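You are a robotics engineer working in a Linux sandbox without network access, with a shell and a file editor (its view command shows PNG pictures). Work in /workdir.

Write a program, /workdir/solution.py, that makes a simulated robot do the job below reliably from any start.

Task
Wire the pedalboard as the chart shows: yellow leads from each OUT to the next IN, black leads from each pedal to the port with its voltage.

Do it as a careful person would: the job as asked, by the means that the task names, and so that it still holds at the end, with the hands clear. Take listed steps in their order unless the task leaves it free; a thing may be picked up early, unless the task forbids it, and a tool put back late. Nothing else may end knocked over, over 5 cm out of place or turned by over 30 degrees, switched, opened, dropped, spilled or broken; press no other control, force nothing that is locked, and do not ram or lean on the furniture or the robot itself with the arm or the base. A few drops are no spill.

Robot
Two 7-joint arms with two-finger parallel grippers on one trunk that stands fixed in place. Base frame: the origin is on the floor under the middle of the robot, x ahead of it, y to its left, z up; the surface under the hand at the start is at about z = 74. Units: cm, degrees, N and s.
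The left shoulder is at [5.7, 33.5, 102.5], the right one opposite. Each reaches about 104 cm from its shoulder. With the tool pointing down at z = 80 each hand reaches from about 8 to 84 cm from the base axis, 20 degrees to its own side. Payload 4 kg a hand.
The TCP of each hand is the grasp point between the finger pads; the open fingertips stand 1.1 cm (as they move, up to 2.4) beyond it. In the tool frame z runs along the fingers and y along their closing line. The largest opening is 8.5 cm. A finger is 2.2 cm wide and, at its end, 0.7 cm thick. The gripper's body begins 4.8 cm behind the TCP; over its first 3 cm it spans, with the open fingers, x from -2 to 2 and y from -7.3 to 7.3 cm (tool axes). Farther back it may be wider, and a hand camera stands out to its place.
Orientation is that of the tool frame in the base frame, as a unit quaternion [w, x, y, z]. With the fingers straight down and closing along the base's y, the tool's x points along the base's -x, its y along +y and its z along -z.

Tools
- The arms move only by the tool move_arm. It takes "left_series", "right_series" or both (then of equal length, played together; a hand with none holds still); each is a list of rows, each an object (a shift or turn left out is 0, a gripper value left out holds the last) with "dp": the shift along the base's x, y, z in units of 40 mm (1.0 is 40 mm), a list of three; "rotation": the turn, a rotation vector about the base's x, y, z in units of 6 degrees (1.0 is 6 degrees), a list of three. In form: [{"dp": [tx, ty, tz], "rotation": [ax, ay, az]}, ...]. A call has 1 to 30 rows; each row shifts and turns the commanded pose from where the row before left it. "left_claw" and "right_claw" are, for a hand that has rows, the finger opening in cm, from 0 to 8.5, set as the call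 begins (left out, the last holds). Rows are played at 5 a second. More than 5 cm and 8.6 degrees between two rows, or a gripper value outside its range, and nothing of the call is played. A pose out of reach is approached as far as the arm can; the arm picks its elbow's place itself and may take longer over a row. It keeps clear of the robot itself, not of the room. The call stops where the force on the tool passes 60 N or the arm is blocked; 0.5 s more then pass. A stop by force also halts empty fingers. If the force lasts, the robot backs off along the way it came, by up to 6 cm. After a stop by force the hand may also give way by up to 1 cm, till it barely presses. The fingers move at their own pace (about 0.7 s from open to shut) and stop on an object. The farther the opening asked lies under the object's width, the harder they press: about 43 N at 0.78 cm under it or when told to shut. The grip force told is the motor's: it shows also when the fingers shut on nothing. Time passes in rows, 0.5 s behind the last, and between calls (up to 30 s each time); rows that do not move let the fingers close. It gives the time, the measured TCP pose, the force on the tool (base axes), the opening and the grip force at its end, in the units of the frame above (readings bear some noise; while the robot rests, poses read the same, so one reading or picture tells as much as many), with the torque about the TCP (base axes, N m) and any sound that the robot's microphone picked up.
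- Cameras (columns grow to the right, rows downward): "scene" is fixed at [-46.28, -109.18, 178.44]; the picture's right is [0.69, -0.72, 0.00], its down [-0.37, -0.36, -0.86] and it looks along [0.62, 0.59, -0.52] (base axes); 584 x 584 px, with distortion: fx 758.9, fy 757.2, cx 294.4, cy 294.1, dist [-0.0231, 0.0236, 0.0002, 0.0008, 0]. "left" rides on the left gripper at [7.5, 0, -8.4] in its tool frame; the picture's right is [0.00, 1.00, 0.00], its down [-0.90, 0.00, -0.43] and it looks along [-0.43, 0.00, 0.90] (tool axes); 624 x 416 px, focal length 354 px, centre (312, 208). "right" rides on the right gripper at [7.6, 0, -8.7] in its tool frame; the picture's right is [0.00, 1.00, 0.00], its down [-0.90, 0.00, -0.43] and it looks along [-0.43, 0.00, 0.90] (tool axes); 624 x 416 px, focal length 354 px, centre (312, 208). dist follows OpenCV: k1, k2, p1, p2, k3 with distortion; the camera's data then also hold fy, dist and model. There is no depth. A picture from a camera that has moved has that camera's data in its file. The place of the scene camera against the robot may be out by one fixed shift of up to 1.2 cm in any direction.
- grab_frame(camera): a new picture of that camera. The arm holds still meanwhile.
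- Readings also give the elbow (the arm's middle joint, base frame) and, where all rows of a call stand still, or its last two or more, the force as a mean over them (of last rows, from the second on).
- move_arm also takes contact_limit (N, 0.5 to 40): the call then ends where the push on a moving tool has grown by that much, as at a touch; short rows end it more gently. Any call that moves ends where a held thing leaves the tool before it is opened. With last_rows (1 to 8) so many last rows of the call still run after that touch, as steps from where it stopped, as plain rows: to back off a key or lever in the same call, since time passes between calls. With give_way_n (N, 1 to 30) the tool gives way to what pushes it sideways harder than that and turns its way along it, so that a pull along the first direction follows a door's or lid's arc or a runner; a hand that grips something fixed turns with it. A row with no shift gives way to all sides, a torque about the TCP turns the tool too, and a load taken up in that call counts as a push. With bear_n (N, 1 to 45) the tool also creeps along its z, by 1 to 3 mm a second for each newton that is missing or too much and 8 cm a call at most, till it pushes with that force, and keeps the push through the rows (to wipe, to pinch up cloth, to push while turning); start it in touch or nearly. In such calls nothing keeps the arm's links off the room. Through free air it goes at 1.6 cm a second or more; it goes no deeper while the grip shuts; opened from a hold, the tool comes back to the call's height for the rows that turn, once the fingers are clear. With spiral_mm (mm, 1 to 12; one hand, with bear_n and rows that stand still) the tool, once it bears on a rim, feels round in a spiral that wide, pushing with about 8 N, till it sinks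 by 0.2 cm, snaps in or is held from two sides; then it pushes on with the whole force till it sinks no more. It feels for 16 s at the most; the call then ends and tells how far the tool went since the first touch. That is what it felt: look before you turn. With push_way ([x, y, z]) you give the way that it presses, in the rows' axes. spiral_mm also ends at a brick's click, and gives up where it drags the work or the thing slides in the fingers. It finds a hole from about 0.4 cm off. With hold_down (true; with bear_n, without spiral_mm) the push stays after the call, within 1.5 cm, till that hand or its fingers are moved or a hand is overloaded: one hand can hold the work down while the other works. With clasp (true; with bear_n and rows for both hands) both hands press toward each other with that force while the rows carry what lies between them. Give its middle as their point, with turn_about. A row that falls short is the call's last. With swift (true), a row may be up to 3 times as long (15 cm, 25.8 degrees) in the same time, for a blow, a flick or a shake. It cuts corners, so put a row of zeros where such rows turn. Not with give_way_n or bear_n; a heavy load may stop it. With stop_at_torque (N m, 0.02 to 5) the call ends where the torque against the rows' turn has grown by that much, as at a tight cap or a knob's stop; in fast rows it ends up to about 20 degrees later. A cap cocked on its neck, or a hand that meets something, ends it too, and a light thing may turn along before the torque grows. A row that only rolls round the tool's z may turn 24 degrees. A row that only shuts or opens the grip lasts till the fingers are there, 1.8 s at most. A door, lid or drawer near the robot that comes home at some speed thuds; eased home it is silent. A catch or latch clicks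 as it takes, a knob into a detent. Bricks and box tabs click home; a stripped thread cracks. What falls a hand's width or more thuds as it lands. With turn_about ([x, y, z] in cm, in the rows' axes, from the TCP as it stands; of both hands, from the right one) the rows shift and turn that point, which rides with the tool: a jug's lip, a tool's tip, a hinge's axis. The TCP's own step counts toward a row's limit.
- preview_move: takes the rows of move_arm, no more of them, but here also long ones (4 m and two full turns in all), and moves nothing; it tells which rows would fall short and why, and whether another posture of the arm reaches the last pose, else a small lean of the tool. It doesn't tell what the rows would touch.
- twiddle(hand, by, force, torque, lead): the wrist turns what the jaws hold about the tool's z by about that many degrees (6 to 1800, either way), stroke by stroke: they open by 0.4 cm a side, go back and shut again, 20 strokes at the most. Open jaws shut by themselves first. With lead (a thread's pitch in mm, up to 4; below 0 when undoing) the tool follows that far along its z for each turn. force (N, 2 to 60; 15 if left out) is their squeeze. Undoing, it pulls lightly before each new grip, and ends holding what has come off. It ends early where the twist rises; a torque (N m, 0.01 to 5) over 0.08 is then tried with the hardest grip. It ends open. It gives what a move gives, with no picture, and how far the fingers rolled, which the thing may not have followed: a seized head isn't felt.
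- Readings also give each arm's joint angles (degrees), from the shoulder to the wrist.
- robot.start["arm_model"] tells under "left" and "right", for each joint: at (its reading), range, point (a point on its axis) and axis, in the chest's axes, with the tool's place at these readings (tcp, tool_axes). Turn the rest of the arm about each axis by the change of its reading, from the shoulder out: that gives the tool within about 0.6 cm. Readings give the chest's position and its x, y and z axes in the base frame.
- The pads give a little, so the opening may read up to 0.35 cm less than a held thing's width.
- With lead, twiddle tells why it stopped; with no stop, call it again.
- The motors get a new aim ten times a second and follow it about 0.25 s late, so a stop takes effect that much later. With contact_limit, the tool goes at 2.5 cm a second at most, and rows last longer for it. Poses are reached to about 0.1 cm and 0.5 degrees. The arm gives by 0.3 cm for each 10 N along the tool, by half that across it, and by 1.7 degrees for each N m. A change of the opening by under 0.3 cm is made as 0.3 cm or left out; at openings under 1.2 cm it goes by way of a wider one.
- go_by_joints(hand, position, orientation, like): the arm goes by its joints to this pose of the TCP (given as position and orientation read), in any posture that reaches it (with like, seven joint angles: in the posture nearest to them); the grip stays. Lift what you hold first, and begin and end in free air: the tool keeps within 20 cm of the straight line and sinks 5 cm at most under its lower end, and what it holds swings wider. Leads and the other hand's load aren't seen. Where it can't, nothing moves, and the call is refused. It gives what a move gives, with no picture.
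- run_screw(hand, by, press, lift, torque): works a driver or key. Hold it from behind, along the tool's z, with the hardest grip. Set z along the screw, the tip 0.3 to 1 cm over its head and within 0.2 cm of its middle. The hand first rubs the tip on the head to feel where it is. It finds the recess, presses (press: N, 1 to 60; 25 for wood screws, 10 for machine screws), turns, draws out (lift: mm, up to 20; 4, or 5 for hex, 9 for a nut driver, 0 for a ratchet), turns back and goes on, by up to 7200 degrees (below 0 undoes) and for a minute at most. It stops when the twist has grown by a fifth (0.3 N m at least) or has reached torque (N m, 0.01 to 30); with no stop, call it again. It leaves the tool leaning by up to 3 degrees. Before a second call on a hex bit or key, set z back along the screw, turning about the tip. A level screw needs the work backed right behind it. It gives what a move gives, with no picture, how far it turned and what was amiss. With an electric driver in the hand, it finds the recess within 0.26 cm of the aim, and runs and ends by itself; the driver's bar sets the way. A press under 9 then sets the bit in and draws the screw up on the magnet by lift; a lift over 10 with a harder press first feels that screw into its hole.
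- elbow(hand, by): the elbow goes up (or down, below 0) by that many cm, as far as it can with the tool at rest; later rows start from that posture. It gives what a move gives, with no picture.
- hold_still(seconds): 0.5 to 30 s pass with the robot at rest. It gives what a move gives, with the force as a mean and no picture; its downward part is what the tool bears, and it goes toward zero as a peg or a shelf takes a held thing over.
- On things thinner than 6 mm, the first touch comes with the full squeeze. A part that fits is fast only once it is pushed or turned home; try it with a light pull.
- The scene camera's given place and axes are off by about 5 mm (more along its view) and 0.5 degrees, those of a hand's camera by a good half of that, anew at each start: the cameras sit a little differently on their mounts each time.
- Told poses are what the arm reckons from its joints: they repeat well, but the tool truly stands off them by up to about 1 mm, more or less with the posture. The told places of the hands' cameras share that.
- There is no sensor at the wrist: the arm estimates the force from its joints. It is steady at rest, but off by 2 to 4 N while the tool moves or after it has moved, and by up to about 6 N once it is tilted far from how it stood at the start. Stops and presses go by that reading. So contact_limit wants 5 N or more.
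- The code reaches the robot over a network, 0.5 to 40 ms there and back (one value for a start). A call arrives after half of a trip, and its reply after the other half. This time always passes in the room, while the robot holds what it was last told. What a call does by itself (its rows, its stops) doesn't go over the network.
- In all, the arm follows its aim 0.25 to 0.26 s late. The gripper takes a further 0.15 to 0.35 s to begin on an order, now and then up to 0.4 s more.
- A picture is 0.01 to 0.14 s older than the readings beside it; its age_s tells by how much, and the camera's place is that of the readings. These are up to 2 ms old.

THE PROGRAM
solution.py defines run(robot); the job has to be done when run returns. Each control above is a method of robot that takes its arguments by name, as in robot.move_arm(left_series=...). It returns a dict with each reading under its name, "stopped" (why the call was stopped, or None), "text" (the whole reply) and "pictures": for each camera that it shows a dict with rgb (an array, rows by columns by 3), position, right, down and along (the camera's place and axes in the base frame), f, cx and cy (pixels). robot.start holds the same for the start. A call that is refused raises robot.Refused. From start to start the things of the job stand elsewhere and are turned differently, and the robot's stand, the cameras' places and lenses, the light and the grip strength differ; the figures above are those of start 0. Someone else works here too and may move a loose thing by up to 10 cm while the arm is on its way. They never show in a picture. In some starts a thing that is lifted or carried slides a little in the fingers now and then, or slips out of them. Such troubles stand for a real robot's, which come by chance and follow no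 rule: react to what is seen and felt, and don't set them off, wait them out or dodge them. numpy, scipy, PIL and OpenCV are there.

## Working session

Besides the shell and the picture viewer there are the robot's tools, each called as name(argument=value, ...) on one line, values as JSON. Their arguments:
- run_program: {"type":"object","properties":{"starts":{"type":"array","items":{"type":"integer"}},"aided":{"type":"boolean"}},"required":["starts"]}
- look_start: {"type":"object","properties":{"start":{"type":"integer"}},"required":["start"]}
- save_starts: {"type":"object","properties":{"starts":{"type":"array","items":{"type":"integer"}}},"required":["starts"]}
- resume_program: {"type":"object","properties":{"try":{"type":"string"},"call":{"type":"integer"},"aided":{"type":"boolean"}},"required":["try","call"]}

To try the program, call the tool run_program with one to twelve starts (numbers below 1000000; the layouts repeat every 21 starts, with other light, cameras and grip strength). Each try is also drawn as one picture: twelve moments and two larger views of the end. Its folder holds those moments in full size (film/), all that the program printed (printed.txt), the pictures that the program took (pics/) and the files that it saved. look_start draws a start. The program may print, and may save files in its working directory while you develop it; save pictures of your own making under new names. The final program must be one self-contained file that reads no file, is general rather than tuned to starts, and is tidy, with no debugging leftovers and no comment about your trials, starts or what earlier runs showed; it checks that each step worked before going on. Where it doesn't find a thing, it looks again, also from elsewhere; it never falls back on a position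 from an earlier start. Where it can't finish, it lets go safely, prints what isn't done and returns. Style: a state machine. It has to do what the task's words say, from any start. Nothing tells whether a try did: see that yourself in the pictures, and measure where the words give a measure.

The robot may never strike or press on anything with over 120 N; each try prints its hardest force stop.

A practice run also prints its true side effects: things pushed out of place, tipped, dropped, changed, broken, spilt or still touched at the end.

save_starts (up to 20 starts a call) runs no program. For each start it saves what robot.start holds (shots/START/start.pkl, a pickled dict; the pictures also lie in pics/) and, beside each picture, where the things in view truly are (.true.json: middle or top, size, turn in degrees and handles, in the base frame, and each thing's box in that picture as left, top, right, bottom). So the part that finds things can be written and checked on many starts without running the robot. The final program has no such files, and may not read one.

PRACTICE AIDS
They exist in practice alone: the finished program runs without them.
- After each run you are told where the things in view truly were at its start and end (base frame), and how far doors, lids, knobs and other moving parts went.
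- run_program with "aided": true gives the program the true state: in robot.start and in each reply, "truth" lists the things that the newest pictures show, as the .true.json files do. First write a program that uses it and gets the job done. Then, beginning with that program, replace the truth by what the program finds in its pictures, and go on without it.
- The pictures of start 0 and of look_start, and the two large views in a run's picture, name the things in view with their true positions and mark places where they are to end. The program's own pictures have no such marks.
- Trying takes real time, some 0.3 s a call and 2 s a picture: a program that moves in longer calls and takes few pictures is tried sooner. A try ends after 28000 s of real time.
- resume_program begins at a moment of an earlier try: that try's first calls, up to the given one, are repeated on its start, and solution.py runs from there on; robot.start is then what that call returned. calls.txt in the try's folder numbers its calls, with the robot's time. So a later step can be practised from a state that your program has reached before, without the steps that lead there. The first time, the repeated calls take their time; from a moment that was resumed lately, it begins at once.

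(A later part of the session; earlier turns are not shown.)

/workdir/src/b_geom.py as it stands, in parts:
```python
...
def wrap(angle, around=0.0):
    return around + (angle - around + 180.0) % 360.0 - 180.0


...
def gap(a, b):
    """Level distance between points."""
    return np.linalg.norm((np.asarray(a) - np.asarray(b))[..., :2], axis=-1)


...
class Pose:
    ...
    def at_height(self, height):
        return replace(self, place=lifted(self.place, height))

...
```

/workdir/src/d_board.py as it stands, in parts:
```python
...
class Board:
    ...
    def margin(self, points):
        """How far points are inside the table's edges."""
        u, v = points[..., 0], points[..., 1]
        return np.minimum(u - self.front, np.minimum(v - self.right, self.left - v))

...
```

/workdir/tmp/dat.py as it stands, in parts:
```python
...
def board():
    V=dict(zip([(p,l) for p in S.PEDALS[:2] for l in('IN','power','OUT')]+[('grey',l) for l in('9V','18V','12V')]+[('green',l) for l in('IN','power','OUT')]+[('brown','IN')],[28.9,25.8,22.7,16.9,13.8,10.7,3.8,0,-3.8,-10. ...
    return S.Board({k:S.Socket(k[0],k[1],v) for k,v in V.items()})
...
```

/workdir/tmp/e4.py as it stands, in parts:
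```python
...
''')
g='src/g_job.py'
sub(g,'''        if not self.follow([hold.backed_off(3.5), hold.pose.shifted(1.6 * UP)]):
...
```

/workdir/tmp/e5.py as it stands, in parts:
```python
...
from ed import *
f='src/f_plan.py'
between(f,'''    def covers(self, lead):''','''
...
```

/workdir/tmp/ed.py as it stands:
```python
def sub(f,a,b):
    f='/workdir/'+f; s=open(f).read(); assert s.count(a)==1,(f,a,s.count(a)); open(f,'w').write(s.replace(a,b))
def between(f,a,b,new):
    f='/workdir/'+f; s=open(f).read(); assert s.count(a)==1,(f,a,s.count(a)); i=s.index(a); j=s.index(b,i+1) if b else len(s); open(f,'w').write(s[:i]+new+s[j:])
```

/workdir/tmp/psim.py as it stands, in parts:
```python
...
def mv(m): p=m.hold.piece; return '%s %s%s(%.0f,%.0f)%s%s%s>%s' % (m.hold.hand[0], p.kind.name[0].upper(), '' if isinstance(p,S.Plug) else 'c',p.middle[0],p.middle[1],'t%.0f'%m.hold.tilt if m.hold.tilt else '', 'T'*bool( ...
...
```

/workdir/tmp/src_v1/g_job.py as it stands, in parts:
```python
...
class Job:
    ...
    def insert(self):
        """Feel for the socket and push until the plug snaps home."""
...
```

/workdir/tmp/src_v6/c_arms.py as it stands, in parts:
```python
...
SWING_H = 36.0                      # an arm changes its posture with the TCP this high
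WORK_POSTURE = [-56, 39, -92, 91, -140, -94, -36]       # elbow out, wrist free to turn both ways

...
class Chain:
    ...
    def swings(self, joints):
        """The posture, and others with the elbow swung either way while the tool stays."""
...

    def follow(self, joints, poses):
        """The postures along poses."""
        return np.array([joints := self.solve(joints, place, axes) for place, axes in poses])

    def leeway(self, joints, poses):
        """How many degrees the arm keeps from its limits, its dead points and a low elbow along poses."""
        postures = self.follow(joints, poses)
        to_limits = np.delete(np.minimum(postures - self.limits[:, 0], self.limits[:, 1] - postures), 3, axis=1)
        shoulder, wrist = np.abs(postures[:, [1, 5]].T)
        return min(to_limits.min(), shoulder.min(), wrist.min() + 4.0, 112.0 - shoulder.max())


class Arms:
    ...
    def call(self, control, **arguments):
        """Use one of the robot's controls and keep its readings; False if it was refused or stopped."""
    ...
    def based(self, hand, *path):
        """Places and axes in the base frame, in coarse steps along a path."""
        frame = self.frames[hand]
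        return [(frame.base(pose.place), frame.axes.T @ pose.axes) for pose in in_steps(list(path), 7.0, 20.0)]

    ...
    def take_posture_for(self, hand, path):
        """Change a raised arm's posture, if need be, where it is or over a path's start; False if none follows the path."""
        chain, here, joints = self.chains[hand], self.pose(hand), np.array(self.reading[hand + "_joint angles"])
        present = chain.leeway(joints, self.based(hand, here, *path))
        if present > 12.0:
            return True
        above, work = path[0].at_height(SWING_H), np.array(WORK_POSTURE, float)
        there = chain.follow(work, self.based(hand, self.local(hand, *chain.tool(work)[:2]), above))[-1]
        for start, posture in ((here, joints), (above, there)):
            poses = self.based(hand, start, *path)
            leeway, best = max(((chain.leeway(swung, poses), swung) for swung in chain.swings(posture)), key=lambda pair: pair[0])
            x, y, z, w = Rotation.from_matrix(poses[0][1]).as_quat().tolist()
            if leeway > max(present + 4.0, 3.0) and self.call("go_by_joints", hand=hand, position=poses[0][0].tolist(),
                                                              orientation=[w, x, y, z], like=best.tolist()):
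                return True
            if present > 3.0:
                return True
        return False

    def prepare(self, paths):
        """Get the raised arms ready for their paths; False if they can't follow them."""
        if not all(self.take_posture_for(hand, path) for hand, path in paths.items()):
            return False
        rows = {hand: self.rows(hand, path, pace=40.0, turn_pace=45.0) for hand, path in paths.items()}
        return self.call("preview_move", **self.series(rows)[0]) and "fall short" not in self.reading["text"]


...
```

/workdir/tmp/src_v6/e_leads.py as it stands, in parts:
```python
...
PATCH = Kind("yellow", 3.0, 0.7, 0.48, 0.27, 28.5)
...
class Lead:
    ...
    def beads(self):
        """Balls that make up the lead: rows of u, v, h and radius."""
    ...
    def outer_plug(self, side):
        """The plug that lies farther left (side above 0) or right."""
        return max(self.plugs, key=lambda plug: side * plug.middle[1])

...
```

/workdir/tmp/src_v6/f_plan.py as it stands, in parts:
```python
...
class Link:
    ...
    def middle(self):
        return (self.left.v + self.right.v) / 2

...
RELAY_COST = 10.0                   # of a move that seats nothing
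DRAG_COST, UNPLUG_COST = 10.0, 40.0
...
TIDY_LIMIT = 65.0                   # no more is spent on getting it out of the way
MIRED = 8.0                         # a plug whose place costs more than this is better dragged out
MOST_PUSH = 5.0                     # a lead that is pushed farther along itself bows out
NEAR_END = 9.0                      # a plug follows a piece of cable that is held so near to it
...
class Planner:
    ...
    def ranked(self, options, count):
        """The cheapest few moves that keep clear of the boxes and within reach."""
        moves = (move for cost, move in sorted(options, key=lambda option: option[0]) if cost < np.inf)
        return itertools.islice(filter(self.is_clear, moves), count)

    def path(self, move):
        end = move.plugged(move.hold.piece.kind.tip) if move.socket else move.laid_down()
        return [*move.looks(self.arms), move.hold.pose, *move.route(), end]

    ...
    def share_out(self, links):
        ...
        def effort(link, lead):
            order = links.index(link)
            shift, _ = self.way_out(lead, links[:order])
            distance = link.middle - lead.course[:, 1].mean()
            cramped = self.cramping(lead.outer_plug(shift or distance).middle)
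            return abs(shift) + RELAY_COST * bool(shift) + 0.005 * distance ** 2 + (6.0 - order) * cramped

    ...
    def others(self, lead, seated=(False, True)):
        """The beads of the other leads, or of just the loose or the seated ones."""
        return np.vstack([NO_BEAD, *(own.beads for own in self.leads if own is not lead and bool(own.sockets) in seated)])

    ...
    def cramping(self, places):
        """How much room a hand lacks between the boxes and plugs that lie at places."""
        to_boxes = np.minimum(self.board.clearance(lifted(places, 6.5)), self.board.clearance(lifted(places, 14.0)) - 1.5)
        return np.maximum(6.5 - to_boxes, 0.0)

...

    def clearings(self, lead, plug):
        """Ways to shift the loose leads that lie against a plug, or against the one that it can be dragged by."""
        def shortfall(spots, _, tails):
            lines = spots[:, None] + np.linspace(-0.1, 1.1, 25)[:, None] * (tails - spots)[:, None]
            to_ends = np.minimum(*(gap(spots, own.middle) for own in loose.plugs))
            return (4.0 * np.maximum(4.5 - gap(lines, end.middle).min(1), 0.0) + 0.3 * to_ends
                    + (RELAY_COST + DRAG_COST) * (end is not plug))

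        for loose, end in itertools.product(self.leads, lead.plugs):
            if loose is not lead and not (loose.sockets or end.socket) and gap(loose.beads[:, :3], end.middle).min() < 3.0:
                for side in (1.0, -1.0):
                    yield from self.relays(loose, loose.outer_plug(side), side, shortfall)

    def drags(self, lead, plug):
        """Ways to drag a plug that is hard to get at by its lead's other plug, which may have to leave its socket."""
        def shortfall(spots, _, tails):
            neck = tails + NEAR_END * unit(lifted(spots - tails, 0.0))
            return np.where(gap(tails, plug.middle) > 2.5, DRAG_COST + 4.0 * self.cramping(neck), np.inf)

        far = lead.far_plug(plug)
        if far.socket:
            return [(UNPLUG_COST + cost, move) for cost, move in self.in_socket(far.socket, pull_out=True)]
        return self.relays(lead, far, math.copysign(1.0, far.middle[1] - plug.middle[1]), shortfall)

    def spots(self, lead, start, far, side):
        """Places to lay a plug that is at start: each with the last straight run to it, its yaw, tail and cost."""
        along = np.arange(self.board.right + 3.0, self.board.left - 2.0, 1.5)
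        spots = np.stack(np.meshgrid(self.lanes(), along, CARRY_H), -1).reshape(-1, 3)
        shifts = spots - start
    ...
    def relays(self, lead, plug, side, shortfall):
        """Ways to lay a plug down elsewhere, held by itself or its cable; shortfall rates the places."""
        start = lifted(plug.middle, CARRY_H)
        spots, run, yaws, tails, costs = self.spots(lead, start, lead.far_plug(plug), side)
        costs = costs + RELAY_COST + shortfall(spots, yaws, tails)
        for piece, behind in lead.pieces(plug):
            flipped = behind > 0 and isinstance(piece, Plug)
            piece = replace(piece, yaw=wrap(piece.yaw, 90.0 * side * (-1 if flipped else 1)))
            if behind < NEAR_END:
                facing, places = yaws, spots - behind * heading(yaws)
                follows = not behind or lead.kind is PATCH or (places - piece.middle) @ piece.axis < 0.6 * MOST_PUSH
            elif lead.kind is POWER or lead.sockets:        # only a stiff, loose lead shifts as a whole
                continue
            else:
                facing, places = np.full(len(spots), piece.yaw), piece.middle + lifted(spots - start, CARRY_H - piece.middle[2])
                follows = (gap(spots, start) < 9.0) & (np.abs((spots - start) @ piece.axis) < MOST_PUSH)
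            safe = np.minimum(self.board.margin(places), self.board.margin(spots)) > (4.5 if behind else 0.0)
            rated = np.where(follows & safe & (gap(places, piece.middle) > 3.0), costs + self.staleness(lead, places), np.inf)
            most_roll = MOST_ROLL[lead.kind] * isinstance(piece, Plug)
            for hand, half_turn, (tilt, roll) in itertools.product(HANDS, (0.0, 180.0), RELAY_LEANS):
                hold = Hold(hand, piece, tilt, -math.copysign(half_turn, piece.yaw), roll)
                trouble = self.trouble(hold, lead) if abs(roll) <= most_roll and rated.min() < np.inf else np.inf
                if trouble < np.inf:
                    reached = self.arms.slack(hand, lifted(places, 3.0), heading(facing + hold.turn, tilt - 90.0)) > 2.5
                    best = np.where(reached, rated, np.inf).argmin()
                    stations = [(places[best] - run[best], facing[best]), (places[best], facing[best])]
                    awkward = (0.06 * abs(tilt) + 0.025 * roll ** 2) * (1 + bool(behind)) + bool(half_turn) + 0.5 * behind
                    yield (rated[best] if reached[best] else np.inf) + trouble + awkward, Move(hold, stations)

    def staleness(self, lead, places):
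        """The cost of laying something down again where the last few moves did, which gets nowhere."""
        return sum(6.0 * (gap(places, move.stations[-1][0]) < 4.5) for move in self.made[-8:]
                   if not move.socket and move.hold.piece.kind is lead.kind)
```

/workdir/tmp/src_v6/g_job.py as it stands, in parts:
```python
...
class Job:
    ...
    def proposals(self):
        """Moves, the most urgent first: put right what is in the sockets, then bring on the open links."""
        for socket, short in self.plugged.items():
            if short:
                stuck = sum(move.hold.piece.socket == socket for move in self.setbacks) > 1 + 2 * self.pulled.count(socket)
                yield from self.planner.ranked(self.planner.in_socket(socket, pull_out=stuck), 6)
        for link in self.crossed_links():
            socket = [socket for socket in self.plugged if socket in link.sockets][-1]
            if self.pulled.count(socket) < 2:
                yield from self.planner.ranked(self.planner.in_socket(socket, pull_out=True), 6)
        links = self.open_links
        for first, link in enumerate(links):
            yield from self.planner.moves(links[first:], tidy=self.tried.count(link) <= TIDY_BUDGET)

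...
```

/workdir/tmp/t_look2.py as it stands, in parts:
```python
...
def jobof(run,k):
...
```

```bash
cd /workdir; cat > tmp/e2.py <<'EOF'
import sys; sys.path.insert(0,'tmp')
from ed import *
f='src/c_arms.py'
sub(f,'''    def follow(self, joints, poses):
        """The postures along poses."""''','''    def variants(self, joints):
        """The swings of a posture, each also with the shoulder, the wrist or both bent the other way."""
        for swung, shoulder, wrist in itertools.product(self.swings(joints), (0, 1), (0, 1)):
            yield wrap(swung * [1, 1 - 2 * shoulder, 1, 1, 1, 1 - 2 * wrist, 1]
                       + 180.0 * np.array([shoulder, 0, shoulder, 0, wrist, 0, wrist]))

    def follow(self, joints, poses):
        """The postures along poses."""''')
sub(f,'''        shoulder, wrist = np.abs(postures[:, [1, 5]].T)
        return min(to_limits.min(), shoulder.min(), wrist.min() + 4.0, 112.0 - shoulder.max())''',
'''        shoulder, wrist = np.abs(postures[:, [1, 5]].T)
        return min(to_limits.min(), shoulder.min(), postures[:, 3].min() + 4.0, wrist.min() + 4.0, 112.0 - shoulder.max())''')
between(f,'        if present > 12.0:','    def prepare(self, paths):','''        if present > AMPLE_LEEWAY:
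            return True
        options = []
        for start in (here, path[0].at_height(SWING_H)):
            poses = self.based(hand, start, *path)
            for posture in chain.variants(chain.follow(joints, self.based(hand, here, start))[-1]):
                leeway = chain.leeway(posture, poses)
                gain = min(leeway, AMPLE_LEEWAY + 4.0) - np.abs(posture - joints).sum() / 100.0
                if leeway > LEAST_LEEWAY and (gain > present + 2.0 or present <= LEAST_LEEWAY):
                    options.append((gain, posture, *poses[0]))
        for _, posture, place, axes in sorted(options, key=lambda option: -option[0])[:8]:
            x, y, z, w = Rotation.from_matrix(axes).as_quat().tolist()
            if self.call("go_by_joints", hand=hand, position=place.tolist(), orientation=[w, x, y, z], like=posture.tolist()):
                return True
        return present > LEAST_LEEWAY

''')
sub(f,'''WORK_POSTURE = [''','''LEAST_LEEWAY, AMPLE_LEEWAY = 3.0, 12.0
WORK_POSTURE = [''')

f='src/f_plan.py'
between(f,'    def clearings(self, lead, plug):','    def drags(self, lead, plug):','''    def clearings(self, lead, plug):
        """Ways to shift the loose leads that lie against a plug, or against the one that it can be dragged by."""
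        for loose, end, side in itertools.product(self.leads, lead.plugs, (1.0, -1.0)):
            if loose is not lead and not (loose.sockets or end.socket) and gap(loose.beads[:, :3], end.middle).min() < 3.0:
                yield from ((cost + (RELAY_COST + DRAG_COST) * (end is not plug), move)
                            for cost, move in self.partings(loose, side, end.middle))

    def partings(self, lead, side, place):
        """Ways to move a lead away from a place by its outer end; a limp lead's other end follows only a pull."""
        def shortfall(spots, _, tails):
            room = gap(spots[:, None] + np.linspace(-0.1, 1.1, 25)[:, None] * (tails - spots)[:, None], place).min(1)
            follows = lead.kind is PATCH or gap(head.middle, place) < 1.5 * NEAR_END or gap(tails, tail.middle) > 3.0
            return np.where(follows & (room > gap(lead.beads[:, :3], place).min() + 1.0),
                            4.0 * np.maximum(4.5 - room, 0.0) + 0.3 * gap(spots, head.middle), np.inf)

        head, tail = lead.outer_plug(side), lead.outer_plug(-side)
        return self.relays(lead, head, side, shortfall)

    def rescues(self):
        """Ways to pull a loose lead back that could slide over the table's edge, by its other end."""
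        for lead in self.leads:
            outer, inner = sorted(lead.plugs, key=lambda plug: self.board.margin(plug.middle))
            if not lead.sockets and self.board.margin(outer.middle) < BRINK:
                ways = self.relays(lead, inner, math.copysign(1.0, inner.middle[1] - outer.middle[1]),
                                   lambda spots, _, tails: np.where(self.board.margin(tails) > BRINK + 2.0, 0.0, np.inf))
                yield from ((cost, move) for cost, move in ways if cost < RESCUE_LIMIT)

''')
sub(f,'''MIRED = 8.0 ''','''BRINK, RESCUE_LIMIT = 1.8, 100.0    # a plug so near to the table's edge is fetched back, at this cost at most
MIRED = 8.0 ''')
sub(f,'costs + self.staleness(lead, places), np.inf)','costs + self.staleness(piece, places), np.inf)')
between(f,'    def staleness(self, lead, places):',None,'''    def staleness(self, piece, places):
        """The cost of laying a piece where the last few moves laid one, or of taking up again what they laid down."""
        laid = [move.stations[-1][0] for move in self.made[-8:] if not move.socket and move.hold.piece.kind is piece.kind]
        again = sum(gap(piece.middle, place) < NEAR_END for place in laid)
        return 6.0 * (sum(gap(places, place) < 4.5 for place in laid) + max(again - 1, 0))
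''')
sub(f,'''            cramped = self.cramping(lead.outer_plug(shift or distance).middle)
''','''            head = lead.outer_plug(shift or distance).middle
            cramped = self.cramping(head) + max(2.0 - gap(self.others(lead, seated=[False])[:, :3], head).min(), 0.0)
''')
f='src/g_job.py'
sub(f,'''        """Moves, the most urgent first: put right what is in the sockets, then bring on the open links."""
''','''        """Moves, the most urgent first: keep leads on the table, put right what is in the sockets, make the open links."""
        yield from self.planner.ranked(self.planner.rescues(), 6)
''')
EOF
python3 tmp/e2.py; python3 dev/build.py dev/spy.py; cat > tmp/t_brink.py <<'EOF'
import sys,glob,pickle,re; sys.path.insert(0,'/workdir/tmp')
from t_look2 import *
from psim import mv
tot=0
for run in sorted(sum([glob.glob('runs/'+a+'*') for a in sys.argv[1:]],[])):
    run=run[5:]
    for k in range(len(glob.glob(f'runs/{run}/s???.pkl'))):
        job=jobof(run,k); tot+=1; P=job.planner
        for l in P.leads:
            m=[job.board.margin(p.middle) for p in l.plugs]
            if not l.sockets and min(m)<2.3:
                o=sorted(P.rescues(),key=lambda x:x[0])
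                print(run,k,l.kind.name,[(p.middle[:2].round(1).tolist(),round(float(p.match),2)) for p in l.plugs],np.round(m,1),[('%.0f'%c,mv(x)) for c,x in o[:1]],[mv(x) for x in P.ranked(o,1)])
print(tot)
EOF
python3 tmp/t_brink.py 020_ 021_ 022_ | cut -c1-230
```

```text
020_start55 23 yellow [([-18.8, 42.0], 0.98), ([-17.6, 9.7], 0.98)] [2.  3.2] [] []
021_start47 3 black [([-15.3, -61.7], 0.94), ([-13.0, -32.6], 0.77)] [2.  7.8] [] []
021_start47 4 black [([-12.9, -32.6], 0.85), ([-15.2, -61.8], 0.94)] [7.9 2. ] [] []
021_start47 5 black [([-15.5, -49.3], 0.96), ([-18.5, -12.3], 0.91)] [5.3 2.3] [] []
021_start47 5 black [([-12.9, -32.7], 0.85), ([-15.2, -61.8], 0.93)] [7.9 2. ] [] []
021_start47 6 black [([-12.9, -32.6], 0.84), ([-15.3, -61.8], 0.93)] [7.9 1.9] [] []
021_start47 7 black [([-15.2, -61.8], 0.93), ([-12.9, -32.6], 0.85)] [2.  7.9] [] []
021_start47 8 black [([-15.2, -61.8], 0.94), ([-12.9, -32.7], 0.84)] [1.9 7.9] [] []
021_start47 9 black [([-15.3, -61.8], 0.93), ([-13.0, -32.6], 0.85)] [1.9 7.8] [] []
021_start47 10 black [([-13.0, -32.6], 0.85), ([-15.2, -61.8], 0.93)] [7.8 2. ] [] []
021_start47 11 black [([-13.0, -32.6], 0.86), ([-15.2, -61.8], 0.93)] [7.8 2. ] [] []
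021_start47 12 black [([-14.9, -62.1], 0.94), ([-13.1, -31.3], 0.97)] [1.7 7.7] [('11', 'r B(-13,-31)T>(-13,-23)')] ['r B(-13,-31)T>(-13,-23)']
021_start49 0 black [([-17.6, 0.3], 0.93), ([-18.7, -36.8], 0.93)] [3.2 2.1] [] []
021_start49 1 black [([-18.8, -36.8], 0.93), ([-17.7, 0.3], 0.93)] [2.  3.1] [] []
021_start49 2 black [([-17.7, 0.2], 0.94), ([-18.8, -36.8], 0.92)] [3.1 2. ] [] []
021_start49 3 black [([-17.6, 0.3], 0.93), ([-18.8, -36.8], 0.92)] [3.2 2. ] [] []
021_start49 4 black [([-18.7, -36.9], 0.92), ([-17.6, 0.3], 0.93)] [2.1 3.2] [] []
021_start49 5 black [([-17.7, 0.2], 0.93), ([-18.8, -36.9], 0.93)] [3.1 2. ] [] []
021_start49 6 black [([-17.6, 0.4], 0.92), ([-18.7, -36.8], 0.92)] [3.2 2.1] [] []
021_start49 7 black [([-17.7, 0.2], 0.93), ([-18.7, -36.8], 0.92)] [3.1 2.1] [] []
021_start49 8 black [([-18.8, -36.8], 0.93), ([-17.8, 0.4], 0.93)] [2. 3.] [] []
021_start52 0 black [([-10.5, -9.0], 0.96), ([-19.9, -44.9], 0.94)] [10.3  0.9] [('13', 'l B(-10,-9)t-12>(-15,30)')] ['l B(-10,-9)t-12>(-15,30)']
021_start54 1 yellow [([-17.5, 0.2], 0.98), ([-18.5, 32.9], 0.99)] [3.3 2.3] [] []
021_start54 6 yellow [([-17.6, 0.3], 0.98), ([-18.6, 32.9], 0.98)] [3.2 2.2] [] []
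022_start105 21 black [([-6.7, -26.6], 0.83), ([-17.6, -61.8], 0.91)] [14.1  2.2] [] []
022_start105 34 yellow [([-10.1, -27.0], 0.97), ([-20.4, -12.6], 0.75)] [10.7  0.4] [('19', 'r Y(-10,-27)R>(-7,-55)')] ['r Y(-10,-27)R>(-7,-55)']
022_start105 35 yellow [([-10.0, -26.8], 0.98), ([-20.7, -11.5], 0.75)] [10.8  0.1] [('17', 'r Y(-10,-27)t-24>(-9,-55)')] ['r Y(-10,-27)t-24>(-9,-55)']
022_start111 21 black [([-11.4, -38.9], 0.88), ([-18.8, -3.0], 0.94)] [9.4 2. ] [] []
913
```

```bash
cd /workdir && ls && wc -l src/* && ls runs | tail -30
```

```text
__pycache__
dev
log.txt
pics
runs
shots
solution.py
src
start0
tmp
    25 src/a_head.py
   168 src/b_geom.py
   242 src/c_arms.py
   264 src/d_board.py
   387 src/e_leads.py
   526 src/f_plan.py
   437 src/g_job.py
  2049 total
020_start57
020_start58
020_start60
020_start62
020_start63
020_start69
021_start44
021_start47
021_start49
021_start50
021_start52
021_start54
021_start74
021_start76
021_start79
021_start83
021_start84
021_start90
022_start105
022_start111
022_start59
022_start61
022_start64
022_start66
022_start67
022_start72
022_start77
022_start78
022_start81
022_start95
```

```bash
cd /workdir && cat src/a_head.py src/b_geom.py src/c_arms.py
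```

```text
"""Wire a pedalboard: patch leads along the chart's signal chain, power leads to the matching ports.

The program is a state machine (see Job). It finds the board, calibrates the hand cameras on its
sockets and reads their labels and the chart. Then it surveys the leads and moves one plug at a time,
checking each step, until every link is made. Lengths are in cm, angles in degrees, forces in N.
Places are given in the board's frame: u into the sockets, v to the left along them, h over the table.
"""
import itertools
import math
from dataclasses import dataclass, replace
from enum import Enum, auto
from functools import cached_property

import cv2
import numpy as np
from scipy.ndimage import median_filter
from scipy.optimize import least_squares
from scipy.spatial import cKDTree
from scipy.spatial.transform import Rotation

HANDS = ("left", "right")
SIDE = {"left": 1.0, "right": -1.0}
INWARD, LEFTWARD, UP = np.eye(3)
ROUGH_TABLE_Z = 74.0


# ---------------------------------------------------------------- geometry

def heading(yaw, pitch=0.0):
    """Unit vector(s) that point along yaw and rise by pitch."""
    yaw, pitch = np.broadcast_arrays(np.radians(yaw), np.radians(pitch))
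    return np.stack([np.cos(yaw) * np.cos(pitch), np.sin(yaw) * np.cos(pitch), np.sin(pitch)], -1)


def bearing(vector):
    return np.degrees(np.arctan2(vector[..., 1], vector[..., 0]))


def wrap(angle, around=0.0):
    return around + (angle - around + 180.0) % 360.0 - 180.0


def unit(vector):
    return vector / np.maximum(np.linalg.norm(vector, axis=-1, keepdims=True), 1e-9)


def gap(a, b):
    """Level distance between points."""
    return np.linalg.norm((np.asarray(a) - np.asarray(b))[..., :2], axis=-1)


def lifted(points, height):
    """The points at another height."""
    return points + (height - points[..., 2:]) * UP


def grid(corner, down, across, rows, columns):
    """Points in rows and columns on a plane."""
    return corner + np.arange(rows)[:, None, None] * down + np.arange(columns)[None, :, None] * across


def peak_offset(before, peak, after):
    """Where a parabola through three samples peaks, from the middle one."""
    return 0.5 * (before - after) / min(before - 2 * peak + after, -1e-9)


FINGERS_DOWN = np.diag([-1.0, 1.0, -1.0])


@dataclass(frozen=True)
class Pose:
    """A TCP pose: fingers down and leaning toward yaw by tilt, camera behind; roll leans the wrist right."""
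    place: np.ndarray
    yaw: float = 0.0
    tilt: float = 0.0
    roll: float = 0.0

    @classmethod
    def of(cls, place, axes):
        yaw, roll, pitch = Rotation.from_matrix(axes @ FINGERS_DOWN).as_euler("ZXY", degrees=True)
        return cls(np.array(place, float), yaw, -pitch, roll)

    @cached_property
    def axes(self):
        return Rotation.from_euler("ZXY", [self.yaw, self.roll, -self.tilt], degrees=True).as_matrix() @ FINGERS_DOWN

    @property
    def angles(self):
        return np.array([self.yaw, self.tilt, self.roll])

    def shifted(self, by):
        return replace(self, place=self.place + by)

    def at_height(self, height):
        return replace(self, place=lifted(self.place, height))

    def toward(self, other, share):
        return Pose(self.place + share * (other.place - self.place),
                    *(self.angles + share * (other.angles - self.angles)))


@dataclass
class Frame:
    """Where the board's frame stands in the base frame, as one arm reckons it."""
    origin: np.ndarray
    yaw: float

    @property
    def axes(self):
        return np.array([heading(self.yaw), heading(self.yaw + 90.0), UP])

    def base(self, points):
        return self.origin + np.asarray(points, float) @ self.axes

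    def local(self, points):
        return (np.asarray(points, float) - self.origin) @ self.axes.T


# ---------------------------------------------------------------- pictures

OPEN_FINGERTIPS = np.array([[0.81, -4.26, 1.26], [0.81, 4.26, 1.26]])     # their inner corners, in the tool frame


class Picture:
    """A picture of a hand camera, with the camera's place in the board's frame."""

    def __init__(self, hand, data, opening, tool, frame, mount):
        self.hand, self.opening, self.tool = hand, opening, tool
        self.rgb = np.asarray(data["rgb"], np.float32)
        self.told_eye = np.array(data["position"], float)
        self.told_axes = np.array([data["right"], data["down"], data["along"]], float)
        self.focal = float(data["f"])
        self.centre = np.array([data["cx"], data["cy"]]) - 0.5
        self.locate(frame, mount)

    def locate(self, frame, mount):
        """Place the camera; mount is its correction (shift, turn) in its own axes."""
        self.eye = frame.local(self.told_eye + mount[:3] @ self.told_axes)
        self.axes = Rotation.from_rotvec(mount[3:], degrees=True).as_matrix() @ self.told_axes @ frame.axes.T
        self.fingertips = frame.local(self.tool[0] + OPEN_FINGERTIPS @ self.tool[1].T)

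    def project(self, points):
        seen = (points - self.eye) @ self.axes.T
        return seen[..., :2] / np.maximum(seen[..., 2:], 1e-3) * self.focal + self.centre

    def ground(self, pixels, height):
        """Where the rays of pixels reach a height."""
        rays = (pixels - self.centre) / self.focal @ self.axes[:2] + self.axes[2]
        return self.eye + rays * (height - self.eye[2]) / np.minimum(rays[..., 2:], -1e-3)

    def sample(self, image, points):
        """The image's values at a grid (rows by columns) of points."""
        pixels = np.clip(self.project(points), -9, 9999).astype(np.float32)
        return cv2.remap(image, pixels, None, cv2.INTER_LINEAR, borderMode=cv2.BORDER_REPLICATE)

    def shows(self, points):
        """Whether points lie inside the picture and clear of the hand's own fingers."""
        pixels = self.project(points)
        column, row = pixels[..., 0], pixels[..., 1]
        inside = (column > 2) & (row > 2) & (column < self.rgb.shape[1] - 3) & (row < self.rgb.shape[0] - 3)
        aside = np.abs(column - self.centre[0])
        fingertip = 14.5 * self.opening
        return inside & ((row < 238 + 0.35 * np.maximum(aside - fingertip - 60, 0)) | (aside < 0.8 * fingertip - 8))


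def sight_fingertips(pictures):
    """The pixels of the open fingertips' inner corners, which stay dark in all of a hand's pictures; or None."""
    def dark_length(strip):
        strip = strip.mean(1)
        return ((strip[-2:].mean() - strip) / (strip[-2:].mean() - strip[:2].mean())).sum() - 0.5

    brightest, corner, pixels = np.max([picture.rgb.max(-1) for picture in pictures], axis=0), np.ones((24, 24), np.float32), []
    corner[8:, :16] = 0.0
    for columns in (np.arange(140, 250), np.arange(483, 373, -1)):
        part = np.minimum(brightest[220:320, columns], np.median(brightest[220:320, columns]))
        _, match, _, (left, top) = cv2.minMaxLoc(cv2.matchTemplate(part, corner, cv2.TM_CCOEFF_NORMED))
        if match < 0.75:
            return None
        part = part[top:top + 24, left:left + 24]
        pixels.append([np.interp(left + 11 + dark_length(part[13:24, 11:23].T), range(len(columns)), columns),
                       220 + top + 12 - dark_length(part[12:2:-1, 3:11])])
    return np.array(pixels)


BOX_HUES = {"red": (0.0, 10.0), "brown": (19.0, 9.0), "green": (140.0, 35.0), "blue": (220.0, 25.0)}      # middle, range


def colour_masks(rgb):
    """Where a picture has the colour of each box on the board, whatever the light's cast."""
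    balanced = rgb / np.percentile(rgb[::4, ::4], 85, axis=(0, 1)).astype(np.float32)
    hue, saturation, value = cv2.split(cv2.cvtColor(balanced, cv2.COLOR_RGB2HSV))
    return {box: (np.abs(wrap(hue - middle)) < within) & (saturation > 0.33) & (value > 0.2)
            for box, (middle, within) in BOX_HUES.items()}


# ---------------------------------------------------------------- the arms

FAST, TURN_PACE = 4.5, 7.5          # cm and degrees for one row
ARM_GIVE = 0.055                    # cm for each N of push
WRIST_BACK = 30.95                  # from the TCP to the wrist's centre
WRIST_REACH = (25.5, 71.5)          # from the shoulder
CAMERA_PLACE, CAMERA_PITCH = np.array([7.5, 0.0, -8.4]), 25.5
SWING_H = 36.0                      # an arm changes its posture with the TCP this high
LEAST_LEEWAY, AMPLE_LEEWAY = 3.0, 12.0
WORK_POSTURE = [-56, 39, -92, 91, -140, -94, -36]       # elbow out, wrist free to turn both ways


def other(hand):
    return HANDS[hand == "left"]


def in_steps(path, pace, turn_pace):
    """Poses in even steps through those of a path."""
    poses = path[:1]
    for now, goal in zip(path, path[1:]):
        count = math.ceil(max(np.linalg.norm(goal.place - now.place) / pace,
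                              np.linalg.norm(goal.angles - now.angles) / turn_pace, 1e-3))
        poses += [now.toward(goal, (step + 1) / count) for step in range(count)]
    return poses


class Snagged(Exception):
    """A hand was stopped by a force that nothing it did should cause."""

    def __init__(self, hand):
        self.hand = hand


class Chain:
    """A model of one arm's joints; like the robot, it follows a path with the least joint motion."""

    def __init__(self, model, chest):
        self.zero, self.limits = np.array(model["at"]), np.array(model["range"])
        self.points, self.axes = np.array(model["point"]) + chest, unit(np.array(model["axis"]))
        self.tcp, self.tool_axes = np.array(model["tcp"]) + chest, np.array(model["tool_axes"]).T

    def tool(self, joints):
        """The TCP's place and axes in the base frame, and how each joint shifts and turns it."""
        turn, shift, points, axes = np.eye(3), np.zeros(3), [], []
        bends = Rotation.from_rotvec(self.axes * (joints - self.zero)[:, None], degrees=True).as_matrix()
        for point, axis, bend in zip(self.points, self.axes, bends):
            points.append(turn @ point + shift)
            axes.append(turn @ axis)
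            shift, turn = shift + turn @ (point - bend @ point), turn @ bend
        place = turn @ self.tcp + shift
        return place, turn @ self.tool_axes, np.hstack([np.cross(axes, place - points), WRIST_BACK * np.array(axes)]).T

    def solve(self, joints, place, axes):
        """The posture nearest to the given one that has the tool at a pose close by."""
        for _ in range(3):
            now, now_axes, effect = self.tool(joints)
            error = np.append(place - now, WRIST_BACK * Rotation.from_matrix(axes @ now_axes.T).as_rotvec())
            joints = joints + np.degrees(effect.T @ np.linalg.solve(effect @ effect.T + 4 * np.eye(6), error))
        return joints

    def swings(self, joints):
        """The posture, and others with the elbow swung either way while the tool stays."""
        place, axes, _ = self.tool(joints)
        yield joints
        for sign in (1.0, -1.0):
            swung, way = joints, sign * np.linalg.svd(self.tool(joints)[2])[2][-1]
            for _ in range(6):
                free = np.linalg.svd(self.tool(swung)[2])[2][-1]
                way = free * np.sign(free @ way)
                swung = self.solve(swung + 22.0 * way, place, axes)
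                yield swung

    def variants(self, joints):
        """The swings of a posture, each also with the shoulder, the wrist or both bent the other way."""
        for swung, shoulder, wrist in itertools.product(self.swings(joints), (0, 1), (0, 1)):
            yield wrap(swung * [1, 1 - 2 * shoulder, 1, 1, 1, 1 - 2 * wrist, 1]
                       + 180.0 * np.array([shoulder, 0, shoulder, 0, wrist, 0, wrist]))

    def follow(self, joints, poses):
        """The postures along poses."""
        return np.array([joints := self.solve(joints, place, axes) for place, axes in poses])

    def leeway(self, joints, poses):
        """How many degrees the arm keeps from its limits, its dead points and a low elbow along poses."""
        postures = self.follow(joints, poses)
        to_limits = np.delete(np.minimum(postures - self.limits[:, 0], self.limits[:, 1] - postures), 3, axis=1)
        shoulder, wrist = np.abs(postures[:, [1, 5]].T)
        return min(to_limits.min(), shoulder.min(), postures[:, 3].min() + 4.0, wrist.min() + 4.0, 112.0 - shoulder.max())


class Arms:
    """The robot's controls, in the board's frame."""

    def __init__(self, robot):
        self.robot = robot
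        self.reading = dict(robot.start)
        self.frames = {hand: Frame(ROUGH_TABLE_Z * UP, 0.0) for hand in HANDS}
        self.mounts = {hand: np.zeros(6) for hand in HANDS}
        self.chains = {hand: Chain(robot.start["arm_model"][hand], robot.start["chest position"]) for hand in HANDS}
        self.sounds, self.stop = [], ""

    def call(self, control, **arguments):
        """Use one of the robot's controls and keep its readings; False if it was refused or stopped."""
        try:
            reply = getattr(self.robot, control)(**arguments)
        except self.robot.Refused:
            return False
        self.reading.update(reply)
        self.sounds += [line for line in reply["text"].splitlines() if line.startswith("heard")]
        self.stop = reply.get("stopped") or ""
        if "passed its limit" in self.stop:
            raise Snagged("left" if "left hand" in self.stop else "right")
        return not self.stop

    def heard(self, sound):
        """Whether that sound came since it was last asked for."""
        before = len(self.sounds)
        self.sounds = [line for line in self.sounds if sound not in line]
        return len(self.sounds) < before

    def tool(self, hand):
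        """The TCP's place and axes in the base frame."""
        w, x, y, z = self.reading[hand + "_orientation"]
        return np.array(self.reading[hand + "_position"]), Rotation.from_quat([x, y, z, w]).as_matrix()

    def pose(self, hand):
        return self.local(hand, *self.tool(hand))

    def local(self, hand, place, axes):
        """The pose for a place and axes in the base frame."""
        return Pose.of(self.frames[hand].local(place), self.frames[hand].axes @ axes)

    def based(self, hand, *path):
        """Places and axes in the base frame, in coarse steps along a path."""
        frame = self.frames[hand]
        return [(frame.base(pose.place), frame.axes.T @ pose.axes) for pose in in_steps(list(path), 7.0, 20.0)]

    def opening(self, hand):
        return self.reading[hand + "_opening"]

    def shoulder(self, hand):
        return self.frames[hand].local(self.chains[hand].points[1])

    def rest(self, hand):
        """A pose out of the other arm's way."""
        frame = self.frames[hand]
        return Pose(frame.local([42.0, SIDE[hand] * 44.0, 110.0]), -frame.yaw, 5.0)

    def picture(self, hand):
        self.call("grab_frame", camera=hand)
        return Picture(hand, self.reading["pictures"][hand], self.opening(hand), self.tool(hand),
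                       self.frames[hand], self.mounts[hand])

    def slack(self, hand, places, ways):
        """How far the wrist stays inside its reach with the TCP at places and the fingers along ways."""
        distance = np.linalg.norm(places - WRIST_BACK * ways - self.shoulder(hand), axis=-1)
        return np.minimum(distance - WRIST_REACH[0], WRIST_REACH[1] - distance)

    def within_reach(self, hand, pose):
        return self.slack(hand, pose.place, pose.axes[:, 2]) > 1.0 and abs(pose.yaw) < 170.0

    def rows(self, hand, path, pace, turn_pace=TURN_PACE):
        """Rows that take the hand from where it is along a path."""
        axes, poses = self.frames[hand].axes, in_steps([self.pose(hand), *path], pace, turn_pace)
        return [{"dp": ((b.place - a.place) @ axes / 4).tolist(),
                 "rotation": (Rotation.from_matrix(b.axes @ a.axes.T).as_rotvec(degrees=True) @ axes / 6).tolist()}
                for a, b in zip(poses, poses[1:])]

    @staticmethod
    def series(rows):
        """Each hand's rows as the arguments of as many calls as they need."""
        count = max(map(len, rows.values()))
        return [{hand + "_series": (own + [{}] * count)[first:min(first + 30, count)] for hand, own in rows.items()}
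                for first in range(0, count, 30)]

    def play(self, rows, **options):
        """Play each hand's rows together; False if a call was stopped."""
        return all(self.call("move_arm", **series, **options) for series in self.series(rows))

    def move(self, paths, pace=FAST, **options):
        """Move the hands along their paths; True if each got to its end."""
        return (self.play({hand: self.rows(hand, path, pace) for hand, path in paths.items()}, **options)
                and all(np.linalg.norm(self.pose(hand).place - path[-1].place) < 1.0 for hand, path in paths.items()))

    def nudge(self, hand, shift, steps=1, **options):
        """Shift the hand's aim, whatever holds the hand off it."""
        return self.play({hand: [{"dp": (shift @ self.frames[hand].axes / 4 / steps).tolist()}] * steps}, **options)

    def press(self, hand, force, path=(), **options):
        """Push toward the sockets with a force, while the hand goes slowly along a path."""
        return self.play({hand: self.rows(hand, path, 1.0, 2.6) or [{}] * 3},
                         bear_n=force, push_way=self.frames[hand].axes[0].tolist(), **options)

    def ease_off(self, hand):
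        """Take most of a push toward the sockets off the hand."""
        load = -self.frames[hand].axes[0] @ self.reading[hand + "_force"]
        if load > 6.0:
            self.nudge(hand, (3.0 - load) * ARM_GIVE * INWARD)

    def grip(self, hand, opening):
        self.play({hand: [{}]}, **{hand + "_claw": float(opening)})

    def take_work_posture(self, hand):
        """Go by the joints to a high pose from which the wrist can turn both ways."""
        return any(self.call("go_by_joints", hand=hand, position=[x, SIDE[hand] * y, z], orientation=[0, 0, 1, 0],
                             like=WORK_POSTURE) for x, y, z in ((44.0, 36.0, 106.0), (42.0, 30.0, 110.0), (38.0, 42.0, 112.0)))

    def take_posture_for(self, hand, path):
        """Change a raised arm's posture, if need be, where it is or over a path's start; False if none follows the path."""
        chain, here, joints = self.chains[hand], self.pose(hand), np.array(self.reading[hand + "_joint angles"])
        present = chain.leeway(joints, self.based(hand, here, *path))
        if present > AMPLE_LEEWAY:
            return True
        options = []
        for start in (here, path[0].at_height(SWING_H)):
            poses = self.based(hand, start, *path)
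            for posture in chain.variants(chain.follow(joints, self.based(hand, here, start))[-1]):
                leeway = chain.leeway(posture, poses)
                gain = min(leeway, AMPLE_LEEWAY + 4.0) - np.abs(posture - joints).sum() / 100.0
                if leeway > LEAST_LEEWAY and (gain > present + 2.0 or present <= LEAST_LEEWAY):
                    options.append((gain, posture, *poses[0]))
        for _, posture, place, axes in sorted(options, key=lambda option: -option[0])[:8]:
            x, y, z, w = Rotation.from_matrix(axes).as_quat().tolist()
            if self.call("go_by_joints", hand=hand, position=place.tolist(), orientation=[w, x, y, z], like=posture.tolist()):
                return True
        return present > LEAST_LEEWAY

    def prepare(self, paths):
        """Get the raised arms ready for their paths; False if they can't follow them."""
        if not all(self.take_posture_for(hand, path) for hand, path in paths.items()):
            return False
        rows = {hand: self.rows(hand, path, pace=40.0, turn_pace=45.0) for hand, path in paths.items()}
        return self.call("preview_move", **self.series(rows)[0]) and "fall short" not in self.reading["text"]


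def viewpoint(target, yaw, tilt, distance, below=0.0):
    """The pose that has a target at a distance from the camera, so many degrees nearer than the picture's middle."""
    pose = Pose(np.zeros(3), yaw, tilt)
    ray = heading(yaw, tilt + CAMERA_PITCH - below - 90.0)
    return pose.shifted(target - distance * ray - pose.axes @ CAMERA_PLACE)
```

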